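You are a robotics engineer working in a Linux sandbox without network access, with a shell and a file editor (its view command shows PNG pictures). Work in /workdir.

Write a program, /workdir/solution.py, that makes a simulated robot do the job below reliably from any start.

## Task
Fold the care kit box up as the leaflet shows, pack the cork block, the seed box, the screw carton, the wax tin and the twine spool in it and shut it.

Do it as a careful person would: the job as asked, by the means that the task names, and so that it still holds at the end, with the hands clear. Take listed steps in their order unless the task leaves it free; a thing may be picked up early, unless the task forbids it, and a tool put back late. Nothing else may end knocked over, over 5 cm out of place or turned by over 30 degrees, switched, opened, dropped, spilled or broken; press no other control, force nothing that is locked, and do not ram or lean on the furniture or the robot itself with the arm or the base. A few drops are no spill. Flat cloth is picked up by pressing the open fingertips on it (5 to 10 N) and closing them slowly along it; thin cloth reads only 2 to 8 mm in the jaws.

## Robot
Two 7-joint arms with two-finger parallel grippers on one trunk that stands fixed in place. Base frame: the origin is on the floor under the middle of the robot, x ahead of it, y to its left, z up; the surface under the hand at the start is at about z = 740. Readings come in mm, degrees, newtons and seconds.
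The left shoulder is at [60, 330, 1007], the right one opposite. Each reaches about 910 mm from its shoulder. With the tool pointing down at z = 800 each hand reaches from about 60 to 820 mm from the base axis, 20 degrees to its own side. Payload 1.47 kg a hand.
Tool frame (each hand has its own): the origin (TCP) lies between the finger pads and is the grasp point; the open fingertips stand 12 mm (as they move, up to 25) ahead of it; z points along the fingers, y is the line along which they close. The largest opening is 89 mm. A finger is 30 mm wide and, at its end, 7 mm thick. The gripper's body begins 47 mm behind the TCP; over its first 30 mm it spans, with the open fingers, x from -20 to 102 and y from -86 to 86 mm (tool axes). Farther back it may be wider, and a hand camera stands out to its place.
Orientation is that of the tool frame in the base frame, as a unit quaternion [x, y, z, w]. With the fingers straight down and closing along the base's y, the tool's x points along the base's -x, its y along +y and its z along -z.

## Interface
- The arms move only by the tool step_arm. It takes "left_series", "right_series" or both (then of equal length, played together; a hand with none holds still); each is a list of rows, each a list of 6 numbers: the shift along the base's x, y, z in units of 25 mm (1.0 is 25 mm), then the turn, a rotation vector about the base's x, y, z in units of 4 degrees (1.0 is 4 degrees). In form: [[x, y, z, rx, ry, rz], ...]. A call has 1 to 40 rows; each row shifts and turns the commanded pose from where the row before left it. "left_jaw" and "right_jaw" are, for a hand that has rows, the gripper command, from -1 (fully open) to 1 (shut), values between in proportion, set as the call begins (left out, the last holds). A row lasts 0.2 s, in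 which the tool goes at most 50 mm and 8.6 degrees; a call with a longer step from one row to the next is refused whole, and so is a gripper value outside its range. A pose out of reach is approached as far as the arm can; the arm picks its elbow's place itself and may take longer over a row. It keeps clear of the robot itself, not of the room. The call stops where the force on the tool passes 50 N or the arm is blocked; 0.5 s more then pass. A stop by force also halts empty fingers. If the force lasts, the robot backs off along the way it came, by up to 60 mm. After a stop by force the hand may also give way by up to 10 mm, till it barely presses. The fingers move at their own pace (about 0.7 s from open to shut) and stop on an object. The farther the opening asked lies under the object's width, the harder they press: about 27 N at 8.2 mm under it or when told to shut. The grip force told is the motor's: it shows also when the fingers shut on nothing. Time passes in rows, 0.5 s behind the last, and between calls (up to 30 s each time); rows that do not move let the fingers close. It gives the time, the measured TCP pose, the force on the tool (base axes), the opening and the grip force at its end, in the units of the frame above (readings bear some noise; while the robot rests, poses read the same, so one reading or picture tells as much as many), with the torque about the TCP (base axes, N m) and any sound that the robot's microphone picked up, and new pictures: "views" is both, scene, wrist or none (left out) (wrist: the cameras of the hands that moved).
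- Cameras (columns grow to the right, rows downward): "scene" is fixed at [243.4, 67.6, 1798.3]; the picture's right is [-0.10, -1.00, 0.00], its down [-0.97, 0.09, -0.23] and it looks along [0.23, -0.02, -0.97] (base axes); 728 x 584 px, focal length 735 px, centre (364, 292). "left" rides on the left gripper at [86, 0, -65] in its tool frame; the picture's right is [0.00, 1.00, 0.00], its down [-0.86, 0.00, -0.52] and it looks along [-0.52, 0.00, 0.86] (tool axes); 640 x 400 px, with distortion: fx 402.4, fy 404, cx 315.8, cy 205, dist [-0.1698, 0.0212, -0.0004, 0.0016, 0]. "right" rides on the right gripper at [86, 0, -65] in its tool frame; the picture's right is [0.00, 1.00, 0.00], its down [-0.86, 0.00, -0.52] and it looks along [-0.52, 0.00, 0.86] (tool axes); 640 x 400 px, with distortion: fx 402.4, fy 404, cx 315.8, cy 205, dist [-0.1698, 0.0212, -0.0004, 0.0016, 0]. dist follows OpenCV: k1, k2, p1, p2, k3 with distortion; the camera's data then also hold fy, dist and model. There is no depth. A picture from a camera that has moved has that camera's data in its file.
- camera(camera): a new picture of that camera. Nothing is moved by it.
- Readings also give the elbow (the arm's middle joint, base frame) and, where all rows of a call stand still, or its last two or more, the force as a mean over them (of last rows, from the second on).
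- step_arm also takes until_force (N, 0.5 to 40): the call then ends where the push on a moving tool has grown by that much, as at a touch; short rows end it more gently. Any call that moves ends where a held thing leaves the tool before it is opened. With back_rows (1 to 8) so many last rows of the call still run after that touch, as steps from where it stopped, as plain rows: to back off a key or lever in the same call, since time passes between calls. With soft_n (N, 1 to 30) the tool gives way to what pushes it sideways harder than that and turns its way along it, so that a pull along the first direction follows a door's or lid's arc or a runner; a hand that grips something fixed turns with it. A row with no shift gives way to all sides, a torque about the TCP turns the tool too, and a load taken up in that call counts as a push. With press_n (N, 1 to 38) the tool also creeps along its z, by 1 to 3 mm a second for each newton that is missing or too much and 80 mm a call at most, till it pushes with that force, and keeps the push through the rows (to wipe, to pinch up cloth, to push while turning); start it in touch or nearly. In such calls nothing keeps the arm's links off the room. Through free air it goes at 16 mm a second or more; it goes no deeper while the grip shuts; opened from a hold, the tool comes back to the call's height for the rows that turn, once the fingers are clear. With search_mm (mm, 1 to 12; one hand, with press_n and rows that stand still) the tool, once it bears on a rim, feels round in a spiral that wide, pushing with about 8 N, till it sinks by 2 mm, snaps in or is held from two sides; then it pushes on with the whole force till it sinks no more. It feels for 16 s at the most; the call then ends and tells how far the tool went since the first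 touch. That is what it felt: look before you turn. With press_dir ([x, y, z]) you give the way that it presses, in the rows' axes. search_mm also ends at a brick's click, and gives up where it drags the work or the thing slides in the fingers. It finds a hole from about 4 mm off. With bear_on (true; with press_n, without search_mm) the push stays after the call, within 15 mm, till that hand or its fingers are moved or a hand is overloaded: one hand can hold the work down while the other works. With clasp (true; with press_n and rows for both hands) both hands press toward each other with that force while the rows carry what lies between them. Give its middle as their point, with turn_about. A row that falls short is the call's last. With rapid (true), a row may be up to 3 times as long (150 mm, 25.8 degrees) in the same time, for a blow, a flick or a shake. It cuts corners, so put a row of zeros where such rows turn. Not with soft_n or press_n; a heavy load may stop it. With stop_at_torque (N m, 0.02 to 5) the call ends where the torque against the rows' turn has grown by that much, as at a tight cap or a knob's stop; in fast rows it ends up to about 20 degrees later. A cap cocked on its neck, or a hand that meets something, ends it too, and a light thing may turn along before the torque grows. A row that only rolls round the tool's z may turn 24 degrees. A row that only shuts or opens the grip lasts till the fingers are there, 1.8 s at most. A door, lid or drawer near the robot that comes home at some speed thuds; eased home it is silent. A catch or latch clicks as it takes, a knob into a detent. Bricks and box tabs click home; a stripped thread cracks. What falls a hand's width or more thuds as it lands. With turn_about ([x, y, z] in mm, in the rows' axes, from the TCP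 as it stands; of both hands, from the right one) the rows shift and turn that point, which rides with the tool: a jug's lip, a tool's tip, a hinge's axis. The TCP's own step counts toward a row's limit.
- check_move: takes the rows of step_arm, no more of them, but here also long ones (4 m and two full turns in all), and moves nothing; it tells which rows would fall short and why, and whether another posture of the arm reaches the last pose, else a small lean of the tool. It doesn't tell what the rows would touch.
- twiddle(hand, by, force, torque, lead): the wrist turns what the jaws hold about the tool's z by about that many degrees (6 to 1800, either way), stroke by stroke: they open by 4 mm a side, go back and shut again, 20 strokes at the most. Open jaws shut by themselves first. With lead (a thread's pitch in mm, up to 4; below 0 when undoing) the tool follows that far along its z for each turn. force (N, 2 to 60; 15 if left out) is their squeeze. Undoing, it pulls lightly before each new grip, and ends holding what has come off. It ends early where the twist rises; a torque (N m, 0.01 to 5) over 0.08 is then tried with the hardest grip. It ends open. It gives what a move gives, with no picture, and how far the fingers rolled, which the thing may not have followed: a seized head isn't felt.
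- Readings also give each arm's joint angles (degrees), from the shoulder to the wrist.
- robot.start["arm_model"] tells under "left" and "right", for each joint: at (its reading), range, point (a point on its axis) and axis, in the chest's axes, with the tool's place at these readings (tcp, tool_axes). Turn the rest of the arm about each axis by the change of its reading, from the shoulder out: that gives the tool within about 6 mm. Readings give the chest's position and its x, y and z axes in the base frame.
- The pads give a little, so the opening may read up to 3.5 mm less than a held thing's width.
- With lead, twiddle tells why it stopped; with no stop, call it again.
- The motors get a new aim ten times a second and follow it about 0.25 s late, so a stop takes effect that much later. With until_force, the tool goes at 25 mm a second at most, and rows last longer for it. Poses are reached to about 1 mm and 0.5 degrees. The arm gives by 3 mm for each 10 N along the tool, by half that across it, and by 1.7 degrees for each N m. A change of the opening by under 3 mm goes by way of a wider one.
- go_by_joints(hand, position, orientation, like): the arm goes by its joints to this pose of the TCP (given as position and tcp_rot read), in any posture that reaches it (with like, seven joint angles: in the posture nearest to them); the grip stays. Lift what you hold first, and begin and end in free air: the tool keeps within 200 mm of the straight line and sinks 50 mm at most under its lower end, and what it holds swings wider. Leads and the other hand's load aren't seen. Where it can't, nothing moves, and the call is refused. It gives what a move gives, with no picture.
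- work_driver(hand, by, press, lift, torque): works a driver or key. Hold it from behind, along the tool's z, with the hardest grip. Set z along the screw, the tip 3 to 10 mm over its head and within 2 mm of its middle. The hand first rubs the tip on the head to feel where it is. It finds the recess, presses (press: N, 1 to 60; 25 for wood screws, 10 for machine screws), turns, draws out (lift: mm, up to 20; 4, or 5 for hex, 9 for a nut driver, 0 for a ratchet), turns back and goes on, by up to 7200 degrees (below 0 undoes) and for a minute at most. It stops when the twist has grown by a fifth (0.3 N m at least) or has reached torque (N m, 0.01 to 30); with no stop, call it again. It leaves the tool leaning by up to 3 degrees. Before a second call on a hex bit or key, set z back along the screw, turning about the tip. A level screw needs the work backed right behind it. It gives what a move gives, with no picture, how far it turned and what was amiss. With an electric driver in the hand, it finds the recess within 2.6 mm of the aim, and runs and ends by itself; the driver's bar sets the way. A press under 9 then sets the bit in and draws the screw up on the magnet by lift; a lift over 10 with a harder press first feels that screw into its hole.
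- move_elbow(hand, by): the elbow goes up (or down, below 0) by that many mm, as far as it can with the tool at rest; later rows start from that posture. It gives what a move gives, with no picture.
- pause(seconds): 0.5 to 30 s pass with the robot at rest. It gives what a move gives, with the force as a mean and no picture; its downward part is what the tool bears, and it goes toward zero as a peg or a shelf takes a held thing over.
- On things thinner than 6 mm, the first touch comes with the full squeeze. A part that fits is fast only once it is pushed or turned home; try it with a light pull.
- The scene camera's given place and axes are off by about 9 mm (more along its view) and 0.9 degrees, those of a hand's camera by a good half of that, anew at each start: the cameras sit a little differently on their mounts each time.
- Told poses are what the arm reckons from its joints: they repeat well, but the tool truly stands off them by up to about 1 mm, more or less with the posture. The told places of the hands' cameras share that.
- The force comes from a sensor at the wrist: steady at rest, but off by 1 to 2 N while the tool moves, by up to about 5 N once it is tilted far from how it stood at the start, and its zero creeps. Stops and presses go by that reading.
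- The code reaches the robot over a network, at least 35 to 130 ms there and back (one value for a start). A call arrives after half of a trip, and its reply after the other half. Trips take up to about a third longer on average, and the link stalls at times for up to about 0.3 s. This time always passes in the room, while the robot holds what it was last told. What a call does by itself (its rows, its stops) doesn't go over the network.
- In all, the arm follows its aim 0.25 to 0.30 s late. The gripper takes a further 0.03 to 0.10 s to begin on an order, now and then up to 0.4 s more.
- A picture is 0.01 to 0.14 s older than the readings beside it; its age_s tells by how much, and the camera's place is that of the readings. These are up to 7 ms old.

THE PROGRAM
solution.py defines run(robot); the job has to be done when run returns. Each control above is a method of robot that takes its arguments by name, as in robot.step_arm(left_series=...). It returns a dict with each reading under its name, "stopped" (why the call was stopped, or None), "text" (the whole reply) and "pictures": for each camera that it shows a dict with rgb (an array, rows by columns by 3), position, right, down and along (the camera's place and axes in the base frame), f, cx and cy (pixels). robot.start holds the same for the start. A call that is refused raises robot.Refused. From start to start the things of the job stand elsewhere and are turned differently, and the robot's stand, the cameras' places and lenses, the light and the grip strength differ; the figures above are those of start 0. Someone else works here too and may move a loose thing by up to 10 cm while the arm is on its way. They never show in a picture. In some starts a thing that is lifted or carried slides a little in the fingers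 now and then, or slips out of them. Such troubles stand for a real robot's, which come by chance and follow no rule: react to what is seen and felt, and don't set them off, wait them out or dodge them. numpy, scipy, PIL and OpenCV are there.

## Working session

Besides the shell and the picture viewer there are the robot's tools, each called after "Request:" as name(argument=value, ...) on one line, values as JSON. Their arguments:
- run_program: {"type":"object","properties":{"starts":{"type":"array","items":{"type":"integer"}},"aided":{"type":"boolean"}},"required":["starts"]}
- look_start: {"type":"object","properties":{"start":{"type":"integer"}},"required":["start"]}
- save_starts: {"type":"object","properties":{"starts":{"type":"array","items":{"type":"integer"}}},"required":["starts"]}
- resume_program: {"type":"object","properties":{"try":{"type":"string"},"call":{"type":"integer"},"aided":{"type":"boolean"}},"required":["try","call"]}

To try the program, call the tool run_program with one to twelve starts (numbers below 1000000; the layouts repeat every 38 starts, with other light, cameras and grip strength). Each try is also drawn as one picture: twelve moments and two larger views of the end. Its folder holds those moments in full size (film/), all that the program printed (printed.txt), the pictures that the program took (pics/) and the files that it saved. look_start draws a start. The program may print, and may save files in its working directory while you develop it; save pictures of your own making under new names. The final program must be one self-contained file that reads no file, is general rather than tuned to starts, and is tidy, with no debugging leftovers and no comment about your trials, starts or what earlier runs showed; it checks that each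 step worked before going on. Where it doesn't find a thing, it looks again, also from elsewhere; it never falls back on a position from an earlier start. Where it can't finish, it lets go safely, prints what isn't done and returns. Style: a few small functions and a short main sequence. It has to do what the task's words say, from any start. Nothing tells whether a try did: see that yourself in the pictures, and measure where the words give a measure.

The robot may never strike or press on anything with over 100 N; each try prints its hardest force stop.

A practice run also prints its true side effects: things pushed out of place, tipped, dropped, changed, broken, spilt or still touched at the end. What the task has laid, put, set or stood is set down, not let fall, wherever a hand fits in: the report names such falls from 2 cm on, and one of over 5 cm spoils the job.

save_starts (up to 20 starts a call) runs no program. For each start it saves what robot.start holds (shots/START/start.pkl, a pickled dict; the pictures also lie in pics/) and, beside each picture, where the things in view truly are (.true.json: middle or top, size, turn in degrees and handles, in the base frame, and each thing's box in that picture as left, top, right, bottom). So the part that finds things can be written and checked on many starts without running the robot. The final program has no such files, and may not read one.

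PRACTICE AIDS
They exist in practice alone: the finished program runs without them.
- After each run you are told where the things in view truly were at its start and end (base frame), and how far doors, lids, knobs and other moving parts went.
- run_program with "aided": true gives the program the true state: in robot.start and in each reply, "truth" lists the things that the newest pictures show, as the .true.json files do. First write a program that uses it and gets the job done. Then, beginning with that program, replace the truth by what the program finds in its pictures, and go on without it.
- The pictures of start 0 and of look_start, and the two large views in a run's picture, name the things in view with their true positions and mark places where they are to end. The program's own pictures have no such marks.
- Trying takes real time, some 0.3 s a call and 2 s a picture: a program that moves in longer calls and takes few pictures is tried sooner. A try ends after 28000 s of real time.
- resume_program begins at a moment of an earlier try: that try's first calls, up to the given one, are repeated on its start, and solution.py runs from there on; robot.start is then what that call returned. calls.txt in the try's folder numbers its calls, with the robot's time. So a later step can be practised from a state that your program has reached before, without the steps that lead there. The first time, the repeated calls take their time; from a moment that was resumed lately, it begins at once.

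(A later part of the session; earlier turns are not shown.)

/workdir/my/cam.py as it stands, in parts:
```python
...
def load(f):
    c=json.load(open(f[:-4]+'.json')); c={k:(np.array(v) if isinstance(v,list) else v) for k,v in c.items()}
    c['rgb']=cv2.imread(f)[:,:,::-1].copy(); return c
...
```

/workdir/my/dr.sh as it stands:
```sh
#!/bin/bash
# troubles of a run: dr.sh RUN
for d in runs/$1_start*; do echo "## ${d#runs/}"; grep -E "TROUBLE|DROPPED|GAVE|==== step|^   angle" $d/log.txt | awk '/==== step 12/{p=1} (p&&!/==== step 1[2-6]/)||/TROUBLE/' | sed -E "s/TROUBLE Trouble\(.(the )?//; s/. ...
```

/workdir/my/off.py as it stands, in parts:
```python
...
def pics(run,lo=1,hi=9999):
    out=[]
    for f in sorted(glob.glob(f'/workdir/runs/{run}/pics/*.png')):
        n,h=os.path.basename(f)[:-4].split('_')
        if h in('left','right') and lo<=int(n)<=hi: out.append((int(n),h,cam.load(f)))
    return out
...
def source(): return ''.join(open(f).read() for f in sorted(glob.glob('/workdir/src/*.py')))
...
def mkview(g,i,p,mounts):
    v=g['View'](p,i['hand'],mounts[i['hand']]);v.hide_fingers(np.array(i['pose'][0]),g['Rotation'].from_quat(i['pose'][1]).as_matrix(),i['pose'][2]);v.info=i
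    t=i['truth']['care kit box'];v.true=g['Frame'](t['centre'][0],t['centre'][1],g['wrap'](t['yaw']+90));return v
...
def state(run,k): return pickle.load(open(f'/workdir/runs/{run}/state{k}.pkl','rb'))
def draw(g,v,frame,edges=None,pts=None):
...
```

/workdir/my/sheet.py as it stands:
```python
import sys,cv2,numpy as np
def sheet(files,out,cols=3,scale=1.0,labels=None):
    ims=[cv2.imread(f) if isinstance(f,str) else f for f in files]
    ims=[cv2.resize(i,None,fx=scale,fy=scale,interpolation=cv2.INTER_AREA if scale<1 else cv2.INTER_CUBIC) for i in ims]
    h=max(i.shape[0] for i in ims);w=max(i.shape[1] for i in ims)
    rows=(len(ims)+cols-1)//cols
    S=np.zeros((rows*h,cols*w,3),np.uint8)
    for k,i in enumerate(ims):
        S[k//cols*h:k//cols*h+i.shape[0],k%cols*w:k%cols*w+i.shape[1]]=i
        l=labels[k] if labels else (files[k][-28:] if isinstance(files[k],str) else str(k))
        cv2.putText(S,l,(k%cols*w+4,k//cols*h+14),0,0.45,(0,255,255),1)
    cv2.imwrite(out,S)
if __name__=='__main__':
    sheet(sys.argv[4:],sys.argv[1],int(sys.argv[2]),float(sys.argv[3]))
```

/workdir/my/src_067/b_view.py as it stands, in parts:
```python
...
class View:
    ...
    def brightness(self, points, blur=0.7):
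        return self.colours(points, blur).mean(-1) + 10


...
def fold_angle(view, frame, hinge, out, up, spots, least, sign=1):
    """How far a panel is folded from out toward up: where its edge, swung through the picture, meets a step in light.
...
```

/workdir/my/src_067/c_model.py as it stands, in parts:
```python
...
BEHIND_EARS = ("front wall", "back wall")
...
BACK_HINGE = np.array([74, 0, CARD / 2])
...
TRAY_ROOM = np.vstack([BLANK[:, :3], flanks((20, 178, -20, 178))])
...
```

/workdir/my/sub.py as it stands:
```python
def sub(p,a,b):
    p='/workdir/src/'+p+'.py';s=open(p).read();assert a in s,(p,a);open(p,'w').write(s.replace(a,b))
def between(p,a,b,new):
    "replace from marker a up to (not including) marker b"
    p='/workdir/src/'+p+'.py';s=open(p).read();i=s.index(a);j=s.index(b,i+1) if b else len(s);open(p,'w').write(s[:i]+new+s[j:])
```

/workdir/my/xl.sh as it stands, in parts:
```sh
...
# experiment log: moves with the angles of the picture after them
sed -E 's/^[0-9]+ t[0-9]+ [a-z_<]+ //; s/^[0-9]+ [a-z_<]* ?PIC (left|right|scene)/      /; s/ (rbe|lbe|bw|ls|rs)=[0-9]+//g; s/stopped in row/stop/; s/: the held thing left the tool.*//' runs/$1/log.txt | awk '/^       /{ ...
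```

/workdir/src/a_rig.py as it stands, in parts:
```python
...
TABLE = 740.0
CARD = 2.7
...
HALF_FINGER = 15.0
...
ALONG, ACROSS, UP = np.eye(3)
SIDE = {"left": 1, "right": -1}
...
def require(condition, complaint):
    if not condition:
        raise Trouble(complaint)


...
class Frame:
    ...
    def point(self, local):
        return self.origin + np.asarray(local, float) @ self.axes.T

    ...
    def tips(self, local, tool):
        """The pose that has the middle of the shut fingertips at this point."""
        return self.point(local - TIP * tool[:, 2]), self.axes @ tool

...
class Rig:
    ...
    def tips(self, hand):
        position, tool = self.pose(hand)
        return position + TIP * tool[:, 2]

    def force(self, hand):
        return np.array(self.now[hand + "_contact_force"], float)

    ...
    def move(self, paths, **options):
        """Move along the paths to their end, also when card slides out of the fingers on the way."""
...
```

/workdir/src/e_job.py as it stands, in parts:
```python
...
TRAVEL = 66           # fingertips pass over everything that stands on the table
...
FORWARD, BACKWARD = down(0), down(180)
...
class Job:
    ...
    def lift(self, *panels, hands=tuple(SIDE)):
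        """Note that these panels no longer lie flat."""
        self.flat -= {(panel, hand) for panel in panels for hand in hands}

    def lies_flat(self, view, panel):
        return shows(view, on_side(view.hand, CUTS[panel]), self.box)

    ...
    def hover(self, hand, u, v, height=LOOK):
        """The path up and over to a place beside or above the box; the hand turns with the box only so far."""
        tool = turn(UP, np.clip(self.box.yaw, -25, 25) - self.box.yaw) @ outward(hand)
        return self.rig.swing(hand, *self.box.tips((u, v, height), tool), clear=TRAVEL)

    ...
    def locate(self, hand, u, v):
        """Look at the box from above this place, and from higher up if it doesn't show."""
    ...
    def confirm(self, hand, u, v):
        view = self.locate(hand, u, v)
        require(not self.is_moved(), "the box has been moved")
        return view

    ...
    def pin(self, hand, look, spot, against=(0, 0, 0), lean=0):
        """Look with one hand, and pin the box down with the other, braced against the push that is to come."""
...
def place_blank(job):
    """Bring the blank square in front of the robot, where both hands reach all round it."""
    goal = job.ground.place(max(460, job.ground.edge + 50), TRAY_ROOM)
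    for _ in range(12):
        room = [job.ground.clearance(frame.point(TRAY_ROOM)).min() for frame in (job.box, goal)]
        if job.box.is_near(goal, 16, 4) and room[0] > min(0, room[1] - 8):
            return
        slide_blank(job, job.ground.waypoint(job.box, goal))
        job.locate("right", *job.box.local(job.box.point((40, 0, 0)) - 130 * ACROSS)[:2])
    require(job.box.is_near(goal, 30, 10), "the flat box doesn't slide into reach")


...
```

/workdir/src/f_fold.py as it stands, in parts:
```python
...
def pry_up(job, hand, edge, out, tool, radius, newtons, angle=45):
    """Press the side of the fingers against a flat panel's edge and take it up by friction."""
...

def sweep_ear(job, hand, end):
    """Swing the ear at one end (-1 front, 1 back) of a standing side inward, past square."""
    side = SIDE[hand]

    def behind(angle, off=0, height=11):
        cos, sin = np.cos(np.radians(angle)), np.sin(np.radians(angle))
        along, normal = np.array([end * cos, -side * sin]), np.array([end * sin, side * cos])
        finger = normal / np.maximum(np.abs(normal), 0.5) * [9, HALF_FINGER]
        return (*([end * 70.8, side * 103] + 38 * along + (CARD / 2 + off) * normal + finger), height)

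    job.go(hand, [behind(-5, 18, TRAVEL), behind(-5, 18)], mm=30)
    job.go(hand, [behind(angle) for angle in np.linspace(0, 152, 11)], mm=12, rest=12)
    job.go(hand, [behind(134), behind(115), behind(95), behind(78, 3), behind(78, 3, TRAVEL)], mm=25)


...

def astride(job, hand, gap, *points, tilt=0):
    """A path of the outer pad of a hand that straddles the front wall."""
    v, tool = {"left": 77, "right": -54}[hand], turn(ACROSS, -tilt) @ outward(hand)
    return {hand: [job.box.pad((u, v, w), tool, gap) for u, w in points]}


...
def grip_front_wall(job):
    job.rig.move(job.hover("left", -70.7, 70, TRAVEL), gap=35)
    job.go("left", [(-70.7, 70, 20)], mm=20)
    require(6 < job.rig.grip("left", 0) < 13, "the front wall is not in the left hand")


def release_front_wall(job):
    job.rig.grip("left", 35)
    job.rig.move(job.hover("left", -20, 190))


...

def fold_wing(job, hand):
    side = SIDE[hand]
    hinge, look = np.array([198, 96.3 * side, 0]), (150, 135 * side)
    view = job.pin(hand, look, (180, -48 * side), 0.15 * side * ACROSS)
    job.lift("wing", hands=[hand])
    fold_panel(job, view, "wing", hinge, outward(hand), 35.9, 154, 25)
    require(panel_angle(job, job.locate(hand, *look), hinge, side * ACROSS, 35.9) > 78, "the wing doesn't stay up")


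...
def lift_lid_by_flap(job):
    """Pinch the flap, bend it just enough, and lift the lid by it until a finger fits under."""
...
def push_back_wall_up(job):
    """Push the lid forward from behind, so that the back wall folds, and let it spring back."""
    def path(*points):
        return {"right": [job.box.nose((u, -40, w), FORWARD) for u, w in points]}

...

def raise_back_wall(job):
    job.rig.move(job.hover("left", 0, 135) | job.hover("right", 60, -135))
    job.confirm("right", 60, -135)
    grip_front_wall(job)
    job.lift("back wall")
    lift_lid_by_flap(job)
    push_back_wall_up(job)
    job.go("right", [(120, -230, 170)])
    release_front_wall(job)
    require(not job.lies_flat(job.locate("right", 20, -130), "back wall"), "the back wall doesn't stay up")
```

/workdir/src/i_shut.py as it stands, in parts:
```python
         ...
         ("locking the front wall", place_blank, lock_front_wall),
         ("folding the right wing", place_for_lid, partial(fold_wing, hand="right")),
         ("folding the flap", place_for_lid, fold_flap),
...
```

View /workdir/my/a.png

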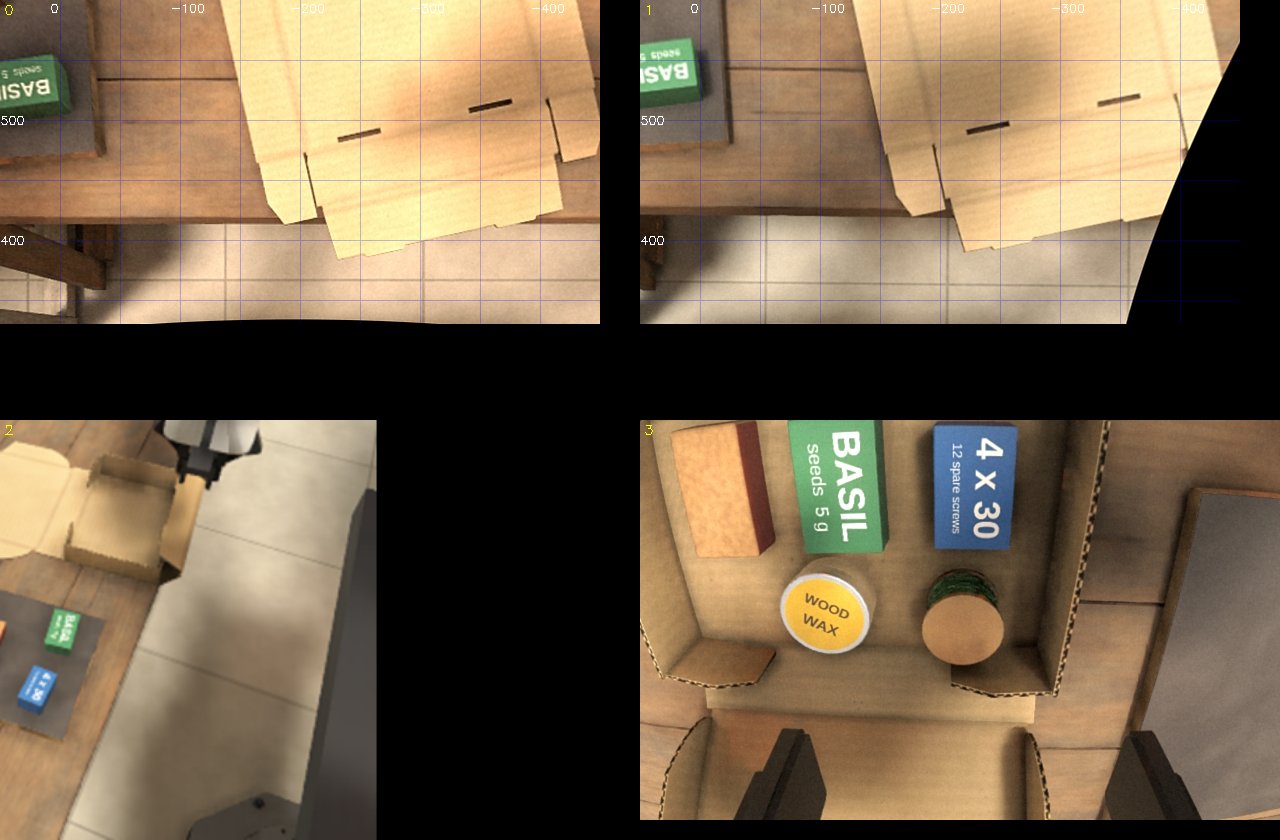

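```bash
cd /workdir; for d in runs/06[1-7]_* runs/073_*; do f=$d/log.txt; a=$(sed -n '/==== step 7/,/==== step 8/p' $f | grep -E "^[0-9]+ t[0-9]+ (roll_inner_wall|press<bear_on<bear_on R|pinch_tabs)" | head -7 | sed -n '1p;4,5p;7p' | sed -E 's/^[0-9]+ t[0-9]+ [a-z_<]+ //; s/ !!.*/!!/; s/\.[0-9]? *([] ])/\1/g; s/\.[0-9]? / /g; s/\.[0-9]?\]/]/g' | tr -s ' ' | tr '\n' '|'); e=$(sed -n '/==== step 7/,/==== step 8/p' $f | grep -A1 "locate<roll_inner_wall PIC" | head -2 | grep -oE "(rfe|lfe|wt)=[0-9]+|err \[[^]]*\]" | tr -s ' ' | tr '\n' ' '); [ -n "$a" ] && echo "${d#runs/} $a $e"; done | sed 's/_start/ /' | grep -E "^0(6[4-7]|73)" | cut -c1-230
```

```text
064 11 R [-40 -52 -5] F[-0 -0 20] g68.0|L [-69 76 1] F[1 0 4] g50.8|L [-64 77 3] F[ 2 -0 3] g29.9|R [-64 -54 3] F[1 0 3] g26.4| rfe=95 wt=72 lfe=96 err [-0.8 1.1 0.7] 
064 12 R [-41 -52 -4] F[-4 2 23] g67.3|L [-69 76 2] F[ 1 -0 6] g50.8|L [-63 76 6] F[2 1 9] g26.4|R [-64 -54 3] F[0 0 0] g26.1| rfe=99 wt=66 lfe=99 err [-0.6 0.6 -0.3] 
064 15 R [-39 -53 -6] F[ 1 -1 19] g67.9|L [-66 78 1] F[ 5 -0 0] g51.6|L [-66 77 3] F[2 1 0] g29.6|R [-62 -54 0] F[-8 -1 17] g37.7!!| rfe=101 wt=70 lfe=101 err [ 0.5 -0.3 0.4] 
064 16 R [-42 -53 -5] F[-1 -3 21] g68.6|L [-69 76 1] F[ 2 -0 2] g50.3|L [-65 77 3] F[ 2 -0 2] g28.9|R [-64 -54 3] F[ 1 -0 2] g26.5| rfe=95 wt=71 lfe=97 err [-0.4 1.1 0. ] 
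064 18 R [-41 -52 -4] F[-3 -0 24] g66.4|L [-69 77 1] F[ 3 -0 1] g50.4|L [-64 78 3] F[2 2 3] g29.2|R [-65 -53 3] F[ 1 -0 2] g25.9| rfe=97 wt=66 lfe=97 err [-1.1 -0.2 -0.1] 
064 19 R [-40 -52 -6] F[ 2 0 20] g67.7|L [-68 76 3] F[1 0 5] g51.2|L [-63 76 6] F[0 3 9] g26.0|R [-65 -53 3] F[1 1 2] g25.7| rfe=100 wt=72 lfe=98 err [ 0.6 0.3 -0.9] 
064 4 R [-42 -53 -4] F[-0 -1 21] g66.4|L [-69 76 3] F[1 0 5] g51.3|L [-63 76 3] F[4 0 6] g27.3|R [-65 -54 3] F[ 0 -0 1] g26.4| rfe=96 wt=70 lfe=96 err [-0.2 0.3 -0. ] 
064 8 R [-41 -52 -6] F[-0 -0 19] g68.4|L [-67 77 0] F[ 4 -0 0] g51.3|L [-66 77 2] F[2 1 1] g29.6|R [-65 -53 3] F[-0 0 1] g26.1| rfe=99 wt=71 lfe=100 err [-0.5 -0.2 0.4] 
065 0 R [-41 -53 -4] F[-1 -1 22] g67.6|L [-70 76 1] F[3 1 3] g50.8|L [-61 76 3] F[ 6 -0 3] g29.3|R [-64 -54 3] F[1 0 2] g26.5| rfe=97 wt=71 lfe=96 err [-1.1 0.3 0.3] 
065 17 R [-42 -53 -5] F[-2 -0 22] g68.0|L [-69 75 3] F[1 1 5] g50.3|L [-64 76 2] F[ 3 -1 2] g27.2|R [-65 -54 3] F[0 0 0] g25.8| rfe=97 wt=68 lfe=98 err [-0.4 -1.4 0.9] 
065 23 R [-40 -52 -4] F[-1 -0 21] g66.8|L [-69 76 2] F[ 1 -0 5] g51.6|L [-63 77 3] F[ 2 -0 4] g27.2|R [-64 -53 3] F[ 1 -0 1] g26.0| rfe=98 wt=68 lfe=101 err [ 1.3 1.5 -0.6] 
065 24 R [-40 -52 -6] F[ 1 -1 20] g67.7|L [-69 75 3] F[1 1 5] g50.7|L [-64 75 6] F[2 0 8] g26.5|R [-66 -53 3] F[ 1 -0 2] g25.8| rfe=100 wt=69 lfe=102 err [ 0. 0.6 -0.6] 
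065 41 R [-41 -53 -4] F[-1 -0 22] g67.3|L [-70 77 1] F[ 1 -0 4] g50.8|L [-64 77 3] F[3 0 2] g29.4|R [-65 -54 3] F[-0 -0 0] g25.7| rfe=97 wt=70 lfe=97 err [-0.7 -0.8 0.5] 
065 45 R [-41 -52 -4] F[-1 1 21] g66.0|L [-69 76 3] F[1 0 5] g50.8|L [-62 76 4] F[ 4 -0 6] g26.8|R [-66 -53 3] F[-0 -0 0] g25.6| rfe=96 wt=68 lfe=96 err [-1.7 0.4 -0.2] 
065 49 R [-41 -53 -5] F[-1 0 21] g68.0|L [-68 77 2] F[1 0 5] g51.1|L [-63 77 4] F[3 0 5] g26.8|R [-65 -54 3] F[0 0 0] g25.9| rfe=96 wt=71 lfe=96 err [-0.5 2. -0.6] 
065 54 R [-42 -54 -4] F[-2 -2 22] g66.6|L [-69 76 7] F[0 0 4] g50 R [-46 -51 -4] F[-0 -0 20] g66.3!!|L [-69 77 1] F[0 2 5] g50.3|L [-66 77 3] F[0 2 4] g26.5| rfe=97 wt=70 lfe=96 err [ 1.7 -1.6 0.5] 
067 1 R [-42 -52 -4] F[-3 0 22] g66.6|L [-69 76 3] F[1 0 5] g50.7|L [-62 77 3] F[ 5 -0 2] g29.9|R [-65 -54 3] F[ 0 -0 2] g25.8| rfe=96 wt=70 lfe=96 err [-1.6 -0.2 -0.4] 
067 13 R [-40 -52 -5] F[-0 -0 21] g68.5|L [-70 77 2] F[1 0 4] g51.2|L [-65 77 7] F[-0 0 4] g26 R [-50 -53 -20] F[2 0 4] g66.4!!|L [-66 100 100] F[ 0 -0 0] g50.0| rfe=97 wt=73 lfe=97 err [-1.6 0.7 -0.7] 
067 20 R [-42 -52 -5] F[-2 1 22] g68.3|L [-68 76 3] F[ 2 -0 4] g51.2|L [-64 77 3] F[ 3 -0 3] g30.8|R [-65 -53 3] F[2 0 2] g26.3| rfe=96 wt=68 lfe=96 err [ 0.1 -0.3 0. ] 
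067 26 R [-41 -52 -4] F[-2 -0 21] g66.9|L [-69 77 3] F[1 1 5] g50.8|L [-63 76 4] F[ 2 -0 4] g26.4|R [-66 -53 3] F[1 0 2] g25.5| rfe=98 wt=69 lfe=97 err [-0.4 0.1 -0.1] 
067 27 R [-40 -52 -6] F[ 1 -0 20] g68.9|L [-68 76 2] F[ 2 -0 4] g52.1|L [-66 76 5] F[-1 2 9] g28.9|R [-67 -54 3] F[-0 0 1] g25.9!!| rfe=99 wt=73 lfe=99 err [-1.5 0.4 0.3] 
067 43 R [-41 -54 -4] F[-1 -0 21] g66.5|L [-68 75 4] F[1 0 6] g50.8|L [-63 75 4] F[ 4 -2 5] g26.9|R [-65 -54 3] F[-0 0 0] g26.0| rfe=97 wt=67 lfe=98 err [-0.5 -0.2 -0.5] 
067 55 R [-41 -52 -4] F[-0 0 20] g66.4|L [-69 76 2] F[1 0 5] g51.2|L [-63 76 3] F[2 0 4] g27.2|R [-64 -53 3] F[2 0 3] g26.3| rfe=96 wt=66 lfe=98 err [ 0. -0.1 0.1] 
067 92 R [-41 -52 -4] F[-1 -1 21] g66.9|L [-69 76 2] F[2 0 5] g51.1|L [-63 76 5] F[ 4 -0 5] g27.2|R [-65 -54 4] F[ 0 -0 0] g26.4| rfe=97 wt=70 lfe=97 err [-0.5 0.1 -0.4] 
073 133 R [-39 -53 -6] F[ 1 -1 20] g68.1|L [-69 76 2] F[2 0 3] g51.3|L [-67 76 5] F[-0 0 2] g25 R [-52 -52 -21] F[1 0 6] g66.9!!|L [-66 100 99] F[0 0 0] g50.1| rfe=99 wt=70 lfe=104 err [-0.3 1.2 1.4] 
073 167 R [-40 -52 -6] F[ 0 0 20] g68.4|L [-68 76 2] F[1 0 5] g51.3|L [-63 76 5] F[ 2 -0 0] g26 R [-42 -50 -9] F[ 4 1 18] g68.4!!|L [-65 76 5] F[0 1 6] g21.6| rfe=100 wt=71 lfe=100 err [-0.7 1.5 -0.7] 
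073 173 R [-41 -53 -4] F[-1 -1 21] g67.2|L [-70 77 1] F[ 2 -0 2] g50.7|L [-64 78 3] F[3 1 2] g28.8|R [-65 -54 3] F[1 0 2] g26.1| rfe=97 wt=70 lfe=98 err [-1. 1.1 0.2] 
073 231 R [-42 -53 -4] F[-3 0 22] g66.3|L [-69 77 1] F[1 0 4] g50.3|L [-64 78 3] F[1 1 4] g29.2|R [-65 -54 3] F[-0 0 0] g26.1| rfe=98 wt=68 lfe=98 err [0.2 0.7 0.1] 
073 79 R [-41 -52 -4] F[-3 1 21] g67.2|L [-69 77 1] F[ 2 -1 2] g50.8|L [-62 77 3] F[ 5 -0 2] g28.9|R [-64 -54 3] F[ 0 -0 2] g26.8| rfe=97 wt=70 lfe=97 err [-0.1 -0.5 -0.3] 
073 90 R [-41 -53 -5] F[-0 -0 21] g69.3|L [-68 78 0] F[ 5 -0 -0] g51.3|L [-65 79 3] F[1 3 2] g30.7|R [-65 -54 4] F[-0 0 3] g26.4| rfe=94 wt=69 lfe=96 err [-1.1 1.1 0.7] 
073 92 R [-41 -53 -5] F[-0 -3 22] g68.0|L [-70 77 2] F[ 2 -0 2] g50.7|L [-63 78 3] F[3 0 2] g29.3|R [-64 -53 3] F[1 0 2] g26.0| rfe=95 wt=72 lfe=96 err [-0.5 -0.1 -0. ] 
```

```bash
cd /workdir; cat my/off.py; cat my/x_base.py; cat my/xl.sh; cat my/sub.py; for d in runs/06[1-7]_* runs/073_*; do sed -n '/==== step 7/,/==== step 8/p' $d/log.txt | grep -m1 "shows" ; done | sort | uniq -c
```

```text
import sys,glob,json,os,time
sys.path.insert(0,'/workdir/my')
import cam
def loadsrc(*parts):
    g={}
    for p in parts: exec(compile(open(p if '/' in p else f'/workdir/src/{p}.py').read(),p,'exec'),g)
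    return g
def pics(run,lo=1,hi=9999):
    out=[]
    for f in sorted(glob.glob(f'/workdir/runs/{run}/pics/*.png')):
        n,h=os.path.basename(f)[:-4].split('_')
        if h in('left','right') and lo<=int(n)<=hi: out.append((int(n),h,cam.load(f)))
    return out
def true_things(n):
    T={}
    for c in ('scene','left','right'):
        for t in json.load(open(f'/workdir/shots/{n}/pics/000_{c}.true.json'))['things']: T[t['name']]=t
    return T
import pickle,numpy as np
np.set_printoptions(precision=1,suppress=True,linewidth=200)
def source(): return ''.join(open(f).read() for f in sorted(glob.glob('/workdir/src/*.py')))
def shots(run):
    "[(info, picture)] of a hooked run"
    info=[json.loads(l) for l in open(f'/workdir/runs/{run}/pics.jsonl')];info=[i for i in info if i['hand']!='scene']
    P=pics(run);P=P[len(P)-len(info):]
    return [(i,p) for i,(n,h,p) in zip(info,P)]
def mkview(g,i,p,mounts):
    v=g['View'](p,i['hand'],mounts[i['hand']]);v.hide_fingers(np.array(i['pose'][0]),g['Rotation'].from_quat(i['pose'][1]).as_matrix(),i['pose'][2]);v.info=i
    t=i['truth']['care kit box'];v.true=g['Frame'](t['centre'][0],t['centre'][1],g['wrap'](t['yaw']+90));return v
def err(g,f,T): return np.r_[T.local(f.origin)[:2],g['wrap'](f.yaw-T.yaw)]
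def state(run,k): return pickle.load(open(f'/workdir/runs/{run}/state{k}.pkl','rb'))
def draw(g,v,frame,edges=None,pts=None):
    import cv2
    im=np.ascontiguousarray(np.nan_to_num(v.rgb,nan=60)[...,::-1].astype(np.uint8))
    if edges is not None:
        o,s=g['trace'](v,edges,frame,3.5)
        for p,a,b in zip(v.pixels(frame.point(edges[:,:3])),o,s):
            if abs(p).max()<3000: cv2.circle(im,(int(p[0]),int(p[1])),2,(0,200,0) if abs(a)<1.8 else (0,0,255) if b else (255,0,0),-1)
    if pts is not None:
        for p in v.pixels(frame.point(pts)).reshape(-1,2): cv2.circle(im,(int(p[0]),int(p[1])),1,(255,255,0),-1)
    return im

def _load(robot, run, k):
    job = Job(_Proxy(robot)); _D["job"] = job
    st = _pk.load(open("/workdir/runs/%s/state%d.pkl" % (run, k), "rb"))
    job.rig.mounts, job.flat, job.box, job.station = st["mounts"], st["flat"], Frame(*st["box"]), Frame(*st["station"])
    job.placing = globals().get(st["placing"])
    job.ground = Ground.__new__(Ground); job.ground.__dict__.update(st["ground"])
    for name, (f, floor, q) in st["goods"].items():
        G = job.goods[name]; G.frame, G.floor, G.quality = f and Frame(*f), floor, q
    return job
def _watch(job, cams=("left",)):
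    mv = job.rig.move
    def move(*a, **k):
        mv(*a, **k)
        for c in cams: job.rig.robot.camera(camera=c)
    job.rig.move = move
#!/bin/bash
# experiment log: moves with the angles of the picture after them
sed -E 's/^[0-9]+ t[0-9]+ [a-z_<]+ //; s/^[0-9]+ [a-z_<]* ?PIC (left|right|scene)/      /; s/ (rbe|lbe|bw|ls|rs)=[0-9]+//g; s/stopped in row/stop/; s/: the held thing left the tool.*//' runs/$1/log.txt | awk '/^       /{printf "%s",substr($0,6); next}{printf "\n%s",substr($0,1,150)}'; echo
def sub(p,a,b):
    p='/workdir/src/'+p+'.py';s=open(p).read();assert a in s,(p,a);open(p,'w').write(s.replace(a,b))
def between(p,a,b,new):
    "replace from marker a up to (not including) marker b"
    p='/workdir/src/'+p+'.py';s=open(p).read();i=s.index(a);j=s.index(b,i+1) if b else len(s);open(p,'w').write(s[:i]+new+s[j:])
      1    shows False 1/5
     47    shows True 5/5
```

```bash
cd /workdir; cat > /tmp/bw.py <<'E'
import sys; sys.path.insert(0,'/workdir/my')
from off import *
from sheet import sheet
g={}; exec(source(),g); ims=[]
for d in sorted(glob.glob('/workdir/runs/06[2457]_*')+glob.glob('/workdir/runs/073_*')):
    run=os.path.basename(d)
    try: st=state(run,12)
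    except: continue
    info=[json.loads(l) for l in open(d+'/pics.jsonl')]; info=[i for i in info if i['hand']!='scene']
    fs=[f for f in sorted(glob.glob(d+'/pics/*.png')) if not f.endswith('scene.png') and not '/000_' in f]; fs=fs[len(fs)-len(info):]
    k=[j for j,i in enumerate(info) if 'locate<raise_back_wall' in i['where']][-1]
    v=mkview(g,info[k],cam.load(fs[k]),st['mounts']); B=g['Frame'](*st['box'])
    out=[]
    for sign in (1,-1):
        out.append(g['fold_angle'](v,B,g['BACK_HINGE'],g['ALONG'],g['UP'],[(101.7,a) for a in range(22,42,2)],5,sign))
    for sign in (1,-1):
        out.append(g['fold_angle'](v,B,g['BACK_HINGE'],g['ALONG'],g['UP'],[(a,43.3) for a in range(-40,91,5)],5,sign))
    print(run,[int(o) for o in out],end='; ')
    if run in('073_start133','073_start79','073_start173','073_start92'):
        pts=np.array([g['BACK_HINGE']+a*g['slant'](an)+[0,-101.7,0] for a in range(22,42,4) for an in (0,24,40)])
        ims.append(draw(g,v,B,pts=pts))
sheet(ims,'/workdir/my/a.png',2)
E
python3 /tmp/bw.py
```

```text
062_start1 [5, 5, 5, 55]; 062_start10 [41, 86, 5, 5]; 062_start14 [40, 85, 5, 5]; 062_start2 [41, 85, 5, 5]; 062_start3 [40, 87, 5, 5]; 062_start5 [41, 87, 5, 5]; 062_start6 [41, 85, 5, 90]; 062_start9 [40, 88, 5, 90]; 064_start11 [43, 87, 5, 5]; 064_start12 [40, 85, 5, 5]; 064_start15 [39, 87, 104, 90]; 064_start16 [39, 86, 5, 5]; 064_start18 [41, 86, 105, 91]; 064_start19 [40, 85, 5, 5]; 064_start4 [41, 86, 104, 90]; 064_start8 [41, 84, 104, 90]; 065_start0 [41, 85, 5, 5]; 065_start17 [41, 87, 5, 5]; 065_start23 [41, 87, 5, 5]; 065_start24 [40, 86, 5, 90]; 065_start41 [41, 86, 5, 5]; 065_start45 [42, 87, 5, 5]; 065_start49 [41, 86, 5, 5]; 065_start54 [41, 89, 108, 5]; 067_start1 [40, 86, 5, 5]; 067_start13 [40, 85, 5, 5]; 067_start20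 [41, 85, 5, 5]; 067_start26 [39, 87, 5, 5]; 067_start27 [40, 86, 5, 90]; 067_start43 [41, 86, 5, 5]; 067_start55 [41, 85, 5, 5]; 067_start92 [42, 87, 5, 5]; 073_start133 [24, 85, 5, 5]; 073_start167 [41, 86, 5, 5]; 073_start173 [40, 84, 5, 5]; 073_start231 [41, 86, 5, 5]; 073_start79 [41, 86, 5, 5]; 073_start90 [41, 86, 5, 5]; 073_start92 [41, 86, 5, 5]; 
```

View /workdir/my/a.png

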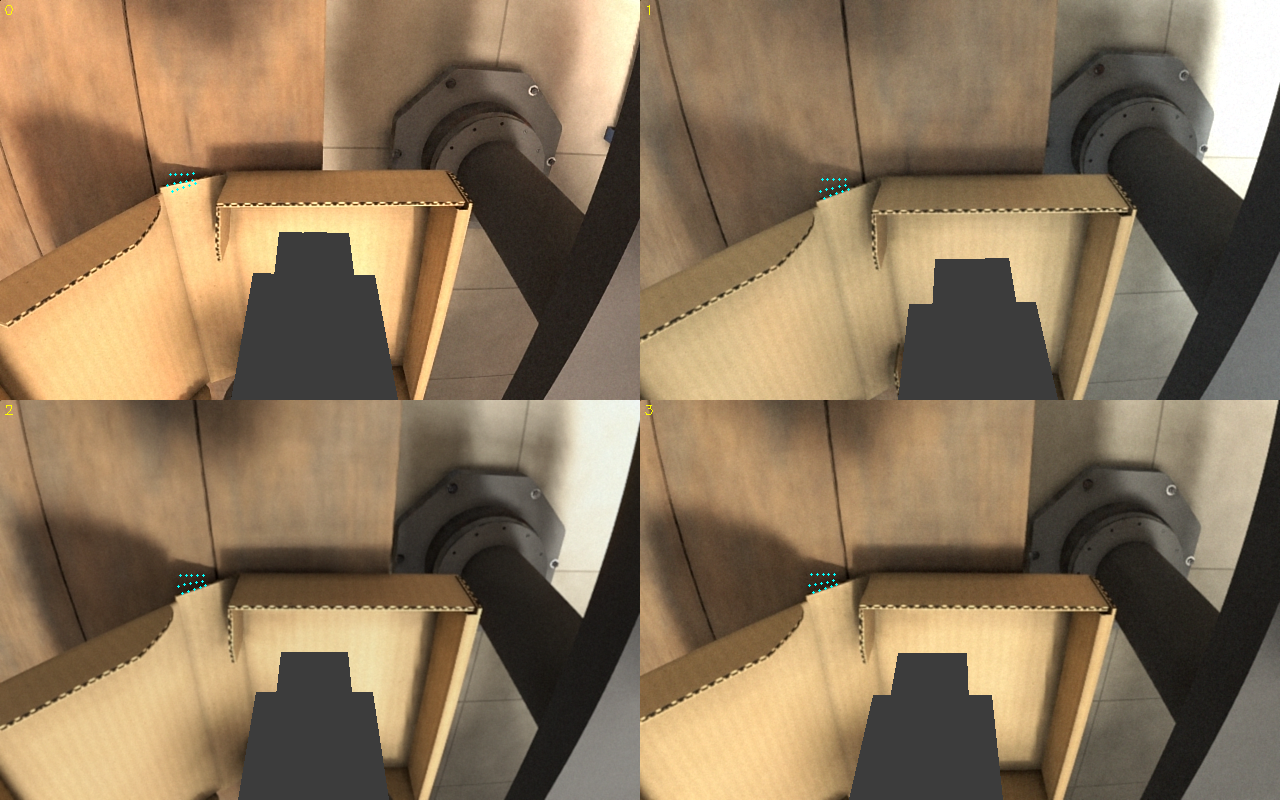

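```bash
cd /workdir; cat >> my/off.py <<'E'
def picfiles(run):
    d='/workdir/runs/'+run
    info=[json.loads(l) for l in open(d+'/pics.jsonl')]; info=[i for i in info if i['hand']!='scene']
    fs=[f for f in sorted(glob.glob(d+'/pics/*.png')) if not f.endswith('scene.png') and not '/000_' in f]
    if len(fs)!=len(info): print('MISMATCH',run,len(fs),len(info))
    return list(zip(info,fs))
E
cat > /tmp/ear.py <<'E'
import sys; sys.path.insert(0,'/workdir/my')
from off import *
from sheet import sheet
g={}; exec(source(),g); ims=[]; R=[]
for d in sorted(glob.glob('/workdir/runs/06[2457]_*')+glob.glob('/workdir/runs/073_*')):
    run=os.path.basename(d)
    try: st=state(run,12)
    except: continue
    P=picfiles(run)
    if run=='062_start1':
        i,f=[p for p in P if 'locate<raise_back_wall' in p[0]['where']][-1]
        v=mkview(g,i,cam.load(f),st['mounts']); B=g['Frame'](*st['box']); print(g['fold_angle'](v,B,g['BACK_HINGE'],g['ALONG'],g['UP'],[(101.7,a) for a in range(22,42,2)],5))
    for i,f in P:
        if 'locate<fold_ears' in i['where'] or 'locate<fold_wing' in i['where']:
            v=mkview(g,i,cam.load(f),st['mounts']); B=g['Frame'](*i['box']); s=g['SIDE'][v.hand]
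            e=np.vstack([g['on_side'](h,g['CUTS'][p]) for h in g['SIDE'] for p in (('flap','wing','slot','inner wall') if 'ears' in i['where'] else ('back wall',))]+([] if 'ears' in i['where'] else [g['on_side'](v.hand,g['TRAY'])]))
            B=g['refine']([v],e,B)
            for end in ((1,-1) if 'ears' in i['where'] else (1,)):
                t=i['truth'].get('care kit box'[:0]+'%s %s ear'%(v.hand,'back' if end>0 else 'front'))
                if not t or t['now']<50: continue
                out,up=end*g['ALONG'],-s*g['ACROSS']; h=np.array([70.8*end,103*s,0]); sg=np.cross(out,up)[2]
                a=[g['fold_angle'](v,B,h,out,up,[(sg*w,r) for r in rr],50,sign) for w,rr in ((42,range(12,28,2)),(3,range(25,46,3))) for sign in (1,-1)]
                R.append((('ears' in i['where']),s,end,t['now'],*a))
R=np.array(R,float)
for k in sorted(set(map(tuple,R[:,:3]))):
    A=R[(R[:,:3]==k).all(1)]; print(k,len(A),[np.percentile(A[:,4+j]-A[:,3],(0,10,50,90,100)).round().astype(int).tolist() for j in range(4)])
E
python3 /tmp/ear.py
```

```text
5
(np.float64(0.0), np.float64(-1.0), np.float64(1.0)) 39 [[2, 4, 5, 6, 8], [-35, -34, -34, -32, -2], [3, 27, 30, 31, 33], [-19, -18, -16, -6, -6]]
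(np.float64(0.0), np.float64(1.0), np.float64(1.0)) 39 [[-34, 4, 5, 7, 8], [-35, -34, -33, -1, 1], [-35, -32, 1, 31, 34], [-34, -34, -7, -5, -4]]
(np.float64(1.0), np.float64(-1.0), np.float64(-1.0)) 39 [[-33, -3, -2, -1, 24], [-33, -8, -7, 2, 3], [11, 12, 16, 18, 18], [-26, -24, -21, 5, 11]]
(np.float64(1.0), np.float64(-1.0), np.float64(1.0)) 39 [[-34, -7, -5, -4, -3], [-34, -10, 0, 1, 1], [-36, -34, -2, 1, 4], [-34, -33, -26, -24, -13]]
(np.float64(1.0), np.float64(1.0), np.float64(-1.0)) 39 [[-32, -3, -2, -1, -1], [-9, -8, -7, -6, 4], [10, 11, 16, 18, 24], [-24, -22, 9, 12, 17]]
(np.float64(1.0), np.float64(1.0), np.float64(1.0)) 39 [[-35, -34, -6, -4, 10], [-34, -12, -10, -1, 0], [-34, -2, -1, 0, 9], [-32, -30, -24, -22, -6]]
```

```bash
cd /workdir; cat > /tmp/bw.py <<'E'
import sys; sys.path.insert(0,'/workdir/my')
from off import *
from sheet import sheet
g={}; exec(source(),g); ims=[]
for d in sorted(glob.glob('/workdir/runs/06[12457]_*')+glob.glob('/workdir/runs/073_*')):
    run=os.path.basename(d)
    try: st=state(run,12)
    except: continue
    i,f=[p for p in picfiles(run) if 'locate<raise_back_wall' in p[0]['where']][-1]
    v=mkview(g,i,cam.load(f),st['mounts']); B=g['Frame'](*st['box'])
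    an=np.arange(3,70); pts=np.array([[g['BACK_HINGE']+a*g['slant'](x)+[0,-101.7,0] for x in an] for a in range(22,42,2)])
    L=v.brightness(B.point(pts)); s=(L[:,4:]-L[:,:-4]).mean(0); o=np.argsort(-s); sec=max(s[np.abs(np.arange(len(s))-o[0])>6])
    print(run[:3],run[9:],an[2+o[0]],'%.0f/%.0f'%(s[o[0]],sec),end='; ')
    if s[o[0]]<22: ims.append(cv2.resize(draw(g,v,B,pts=pts[::3,::37])[100:300,50:370],None,fx=1.3,fy=1.3)) if (cv2:=__import__('cv2')) else 0
sheet(ims[:6],'/workdir/my/a.png',3)
E
python3 /tmp/bw.py
```

```text
061 13 40 112/-0; 061 20 40 103/3; 061 21 41 103/2; 061 22 40 71/10; 061 25 41 88/3; 061 26 40 90/2; 061 27 40 69/7; 061 7 40 105/0; 062 1 37 7/5; 062 10 41 75/5; 062 14 40 81/1; 062 2 41 104/-1; 062 3 40 90/3; 062 5 41 86/1; 062 6 41 106/1; 062 9 40 103/3; 064 11 43 90/3; 064 12 40 75/3; 064 15 39 95/5; 064 16 39 94/-1; 064 18 41 83/1; 064 19 40 78/-1; 064 4 41 73/6; 064 8 41 89/4; 065 0 41 75/2; 065 17 41 82/2; 065 23 41 110/2; 065 24 40 81/1; 065 41 41 91/-1; 065 45 42 81/5; 065 49 41 77/3; 065 54 41 110/0; 067 1 40 73/3; 067 13 40 110/-1; 067 20 41 100/1; 067 26 39 92/-1; 067 27 40 68/7; 067 43 41 69/6; 067 55 41 96/3; 067 92 42 96/5; 073 133 24 109/2; 073 167 41 73/2; 073 173 40 82/-1; 073 231 41 97/3; 073 79 41 87/3; 073 90 41 70/4; 073 92 41 91/5; 
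```

View /workdir/my/a.png

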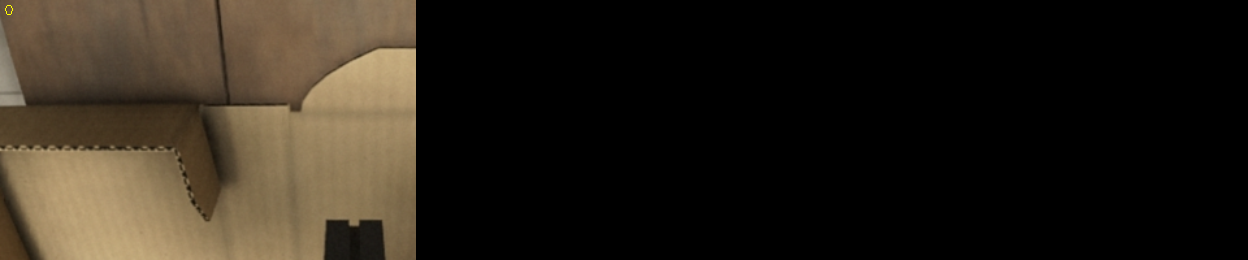

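```bash
cd /workdir; cp -r src my/src_073; python3 - <<'E'
import sys; sys.path.insert(0,'my')
from sub import *
sub('f_fold','max(460, job.ground.edge + 50), TRAY_ROOM','max(460, job.ground.edge + 68), TRAY_ROOM') if 'job.ground.edge + 50), TRAY_ROOM' in open('src/f_fold.py').read() else sub('e_job','max(460, job.ground.edge + 50), TRAY_ROOM','max(460, job.ground.edge + 68), TRAY_ROOM')
between('f_fold','def sweep_ear','def astride','''def sweep_ear(job, hand, end, first=0, last=152, height=11):
    """Swing the ear at one end (-1 front, 1 back) of a standing side inward, past square."""
    side = SIDE[hand]

    def behind(angle, off=0, height=height):
        cos, sin = np.cos(np.radians(angle)), np.sin(np.radians(angle))
        along, normal = np.array([end * cos, -side * sin]), np.array([end * sin, side * cos])
        finger = normal / np.maximum(np.abs(normal), 0.5) * [9, HALF_FINGER]
        return (*([end * 70.8, side * 103] + 38 * along + (CARD / 2 + off) * normal + finger), height)

    job.go(hand, [behind(first - 5, 18, TRAVEL), behind(first - 5, 18)], mm=30)
    job.go(hand, [behind(angle) for angle in np.linspace(first, last, 11)], mm=12, rest=12)
    job.go(hand, [behind(134), behind(115), behind(95), behind(78, 3), behind(78, 3, TRAVEL)], mm=25)


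def fold_ears(job, hand):
    side = SIDE[hand]
    job.pin(hand, (0, 135 * side), (0, -70 * side))
    for end in (-1, 1):
        sweep_ear(job, hand, end)
    view = job.locate(hand, 0, 135 * side)
    require(all(job.lies_flat(view, panel) for panel in BEHIND_EARS), "the ears don't stay in")
    job.flat |= {(panel, hand) for panel in BEHIND_EARS}


def crease_front_wall(job):
    """Crease the wall's top by a level push on the raised inner wall's edge; that leaves a corner to push on."""
    rig = job.rig

    def go(*points, **options):
        job.go("right", [(u, -25, w) for u, w in points], FORWARD, **options)

    is_flat = job.lies_flat(job.pin("right", (0, -135), (48, 72), -0.15 * ALONG), "inner wall")
    job.lift("front wall", "inner wall")
    if not is_flat:
        go((-92, 110))
        go((-92, 52), (-125, 35), (-142, 4), mm=10, rest=10)
    go((-184, TRAVEL + 30))
    pry_up(job, "right", np.array([-164.8, -25, 0]), -ALONG, FORWARD, 90, 10, angle=30 if is_flat else 12)
    go((-150, rig.tips("right")[2] - TABLE), (-130, 40), (-112, 40), (-91, 33), mm=6, rest=4)
    spring = rig.force("right")
    go((-115, 45), (-140, 75), (-140, 90), mm=20)
    require(np.linalg.norm(spring - rig.force("right")) > 1, "the inner wall doesn't come up")
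    view = job.locate("right", 0, -135)
    require(job.lies_flat(view, "front wall") and not job.lies_flat(view, "inner wall"), "the wall's top doesn't crease")


''')
sub('f_fold','def fold_wing(job, hand):','''def square_ear(job, hand):
    """Swing a back ear in farther, now that the side can't give way: one that stands out jams the back wall."""
    side = SIDE[hand]
    job.pin(hand, (60, 135 * side), (190, -55 * side))
    sweep_ear(job, hand, 1, first=75, last=165, height=18)
    require(job.lies_flat(job.locate(hand, 60, 135 * side), "back wall"), "the back ear doesn't stay in")


def fold_wing(job, hand):''')
between('f_fold','def raise_back_wall',None,'''def back_wall_angle(job):
    spots = [(101.7, away) for away in range(22, 42, 2)]
    return fold_angle(job.confirm("right", 20, -130), job.box, BACK_HINGE, ALONG, UP, spots, least=0)


def raise_back_wall(job):
    job.rig.move(job.hover("left", 0, 135) | job.hover("right", 20, -130))
    is_low = back_wall_angle(job) < 18
    grip_front_wall(job)
    job.lift("back wall")
    if is_low:
        lift_lid_by_flap(job)
    push_back_wall_up(job)
    job.go("right", [(120, -230, 170)])
    release_front_wall(job)
    require(back_wall_angle(job) > 33, "the back wall doesn't stay up")
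''')
sub('i_shut','''         ("folding the right wing",''','''         ("squaring the left back ear", place_for_lid, partial(square_ear, hand="left")),
         ("squaring the right back ear", place_for_lid, partial(square_ear, hand="right")),
         ("folding the right wing",''')
E
grep -n "edge + 68" src/*.py
sed -i 's/==== step 12/==== step 14/; s/==== step 1\[2-6\]/==== step 1[4-8]/; s/==== step 17/==== step 19/' my/dr.sh
my/build.sh "dict(tries=3,resume=('073_start133',8),until=13)"; sed -n '/^212 /,+3p' runs/073_start133/log.txt | cut -c1-150; head -5 runs/073_start133/calls.txt; grep -n "^21[0-4]\b" runs/073_start133/calls.txt | cut -c1-200
```

```text
src/e_job.py:152:    goal = job.ground.place(max(460, job.ground.edge + 68), TRAY_ROOM)
1621 solution.py
212 look<locate<lock_front_wall PIC right box 473.0 -223.0 2.0 rbe=81 rs=88 ls=88 lfe=90 lbe=86 rfe=90 wt=81
   recognise True err [-0.4  0.6  0.8] agree 0.71 was off [-0.3  1.9  0.2]
   shows True 14/14
==== step 8 folding the right wing after call 212 t 362.9 10:57:00
1 1.3 s go_by_joints
2 3.5 s go_by_joints
3 4.3 s step_arm
4 4.4 s camera
5 7.5 s step_arm
210:210 361.7 s step_arm
211:211 362.9 s step_arm
212:212 363.1 s camera
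213:213 364.6 s step_arm
214:214 367.3 s step_arm
```

Request:
resume_program(try="073_start133", call=212, aided=true)

```text
start 133: the program ran to its end; ended at 587 s after 113 calls; force stops 0; side effects: none; picture: runs/074_start133/film.png
truly, at the start (base frame, mm): care kit box middle [566.0, -283.0, 741.0], turned -77.0 degrees; cork block middle [602.0, 77.0, 763.0], turned 97.0 degrees; care kit box inside top [568.0, -283.0, 743.0], turned -77.0 degrees; seed box middle [515.0, 23.0, 762.0], turned 98.0 degrees; screw carton middle [511.0, 119.0, 765.0], turned 89.0 degrees; wax tin middle [695.0, 35.0, 763.0], turned 94.0 degrees; twine spool middle [688.0, 131.0, 767.0], turned 94.0 degrees; care kit box front wall middle [472.0, -304.0, 741.0], turned to -0.0 degrees (shut 90.0, open 0.0); care kit box back wall middle [659.0, -262.0, 741.0], turned to -0.0 degrees (shut 90.0, open 0.0); care kit box wall top middle [448.0, -310.0, 741.0], turned to -0.0 degrees (shut 90.0, open 0.0); care kit box right side middle [593.0, -403.0, 741.0], turned to 0.0 degrees (shut 90.0, open 0.0); care kit box left side middle [539.0, -163.0, 741.0], turned to 0.0 degrees (shut 90.0, open 0.0); care kit box inner wall middle [424.0, -315.0, 741.0], turned to -0.0 degrees (shut 90.0, open 0.0); care kit box right front ear middle [497.0, -425.0, 741.0], turned to -0.0 degrees (shut 90.0, open 0.0); care kit box right back ear middle [686.0, -383.0, 741.0], turned to 0.0 degrees (shut 90.0, open 0.0); care kit box left front ear middle [444.0, -185.0, 741.0], turned to -0.0 degrees (shut 90.0, open 0.0)
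truly, at the end (base frame, mm): care kit box middle [406.0, -193.0, 741.0], turned -89.0 degrees; cork block middle [602.0, 77.0, 763.0], turned 97.0 degrees; care kit box inside top [407.0, -193.0, 743.0], turned -89.0 degrees; seed box middle [515.0, 23.0, 762.0], turned 98.0 degrees; screw carton middle [511.0, 119.0, 765.0], turned 89.0 degrees; wax tin middle [695.0, 35.0, 763.0], turned 94.0 degrees; twine spool middle [688.0, 131.0, 767.0], turned 94.0 degrees; care kit box right lid wing middle [549.0, -289.0, 834.0], turned to 88.9 degrees (shut 90.0, open 0.0); care kit box right side middle [407.0, -295.0, 763.0], turned to 88.9 degrees (shut 90.0, open 0.0); care kit box right back ear middle [476.0, -270.0, 763.0], turned to 92.8 degrees (shut 90.0, open 0.0); care kit box left side middle [404.0, -91.0, 763.0], turned to 88.9 degrees (shut 90.0, open 0.0); care kit box left lid wing middle [546.0, -93.0, 834.0], turned to 85.8 degrees (shut 90.0, open 0.0); care kit box wall top middle [335.0, -194.0, 785.0], turned to 84.0 degrees (shut 90.0, open 0.0); care kit box lid middle [558.0, -191.0, 821.0], turned to 8.1 degrees (shut 90.0, open 0.0); care kit box left back ear middle [473.0, -115.0, 763.0], turned to 96.0 degrees (shut 90.0, open 0.0); care kit box back wall middle [496.0, -192.0, 756.0], turned to 40.6 degrees (shut 90.0, open 0.0)
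truly, parts that move: care kit box front wall turns from 90 (shut) to 0 (open) degrees: -0 at the start, -0 to 90.5 on the way, 89.3 at the end; care kit box back wall turns from 90 (shut) to 0 (open) degrees: -0 at the start, -0.2 to 40.7 on the way, 40.6 at the end; care kit box wall top turns from 90 (shut) to 0 (open) degrees: -0 at the start, -0 to 129.8 on the way, 84 at the end; care kit box right side turns from 90 (shut) to 0 (open) degrees: 0 at the start, 0 to 145.7 on the way, 88.9 at the end; care kit box left side turns from 90 (shut) to 0 (open) degrees: 0 at the start, -0.5 to 141.3 on the way, 88.9 at the end; care kit box inner wall turns from 90 (shut) to 0 (open) degrees: -0 at the start, -0 to 108.4 on the way, 95 at the end; care kit box right front ear turns from 90 (shut) to 0 (open) degrees: -0 at the start, -26.8 to 148.8 on the way, 89.5 at the end; care kit box right back ear turns from 90 (shut) to 0 (open) degrees: 0 at the start, -26.8 to 163.6 on the way, 92.8 at the end
The box is folded, packed and shut.
```

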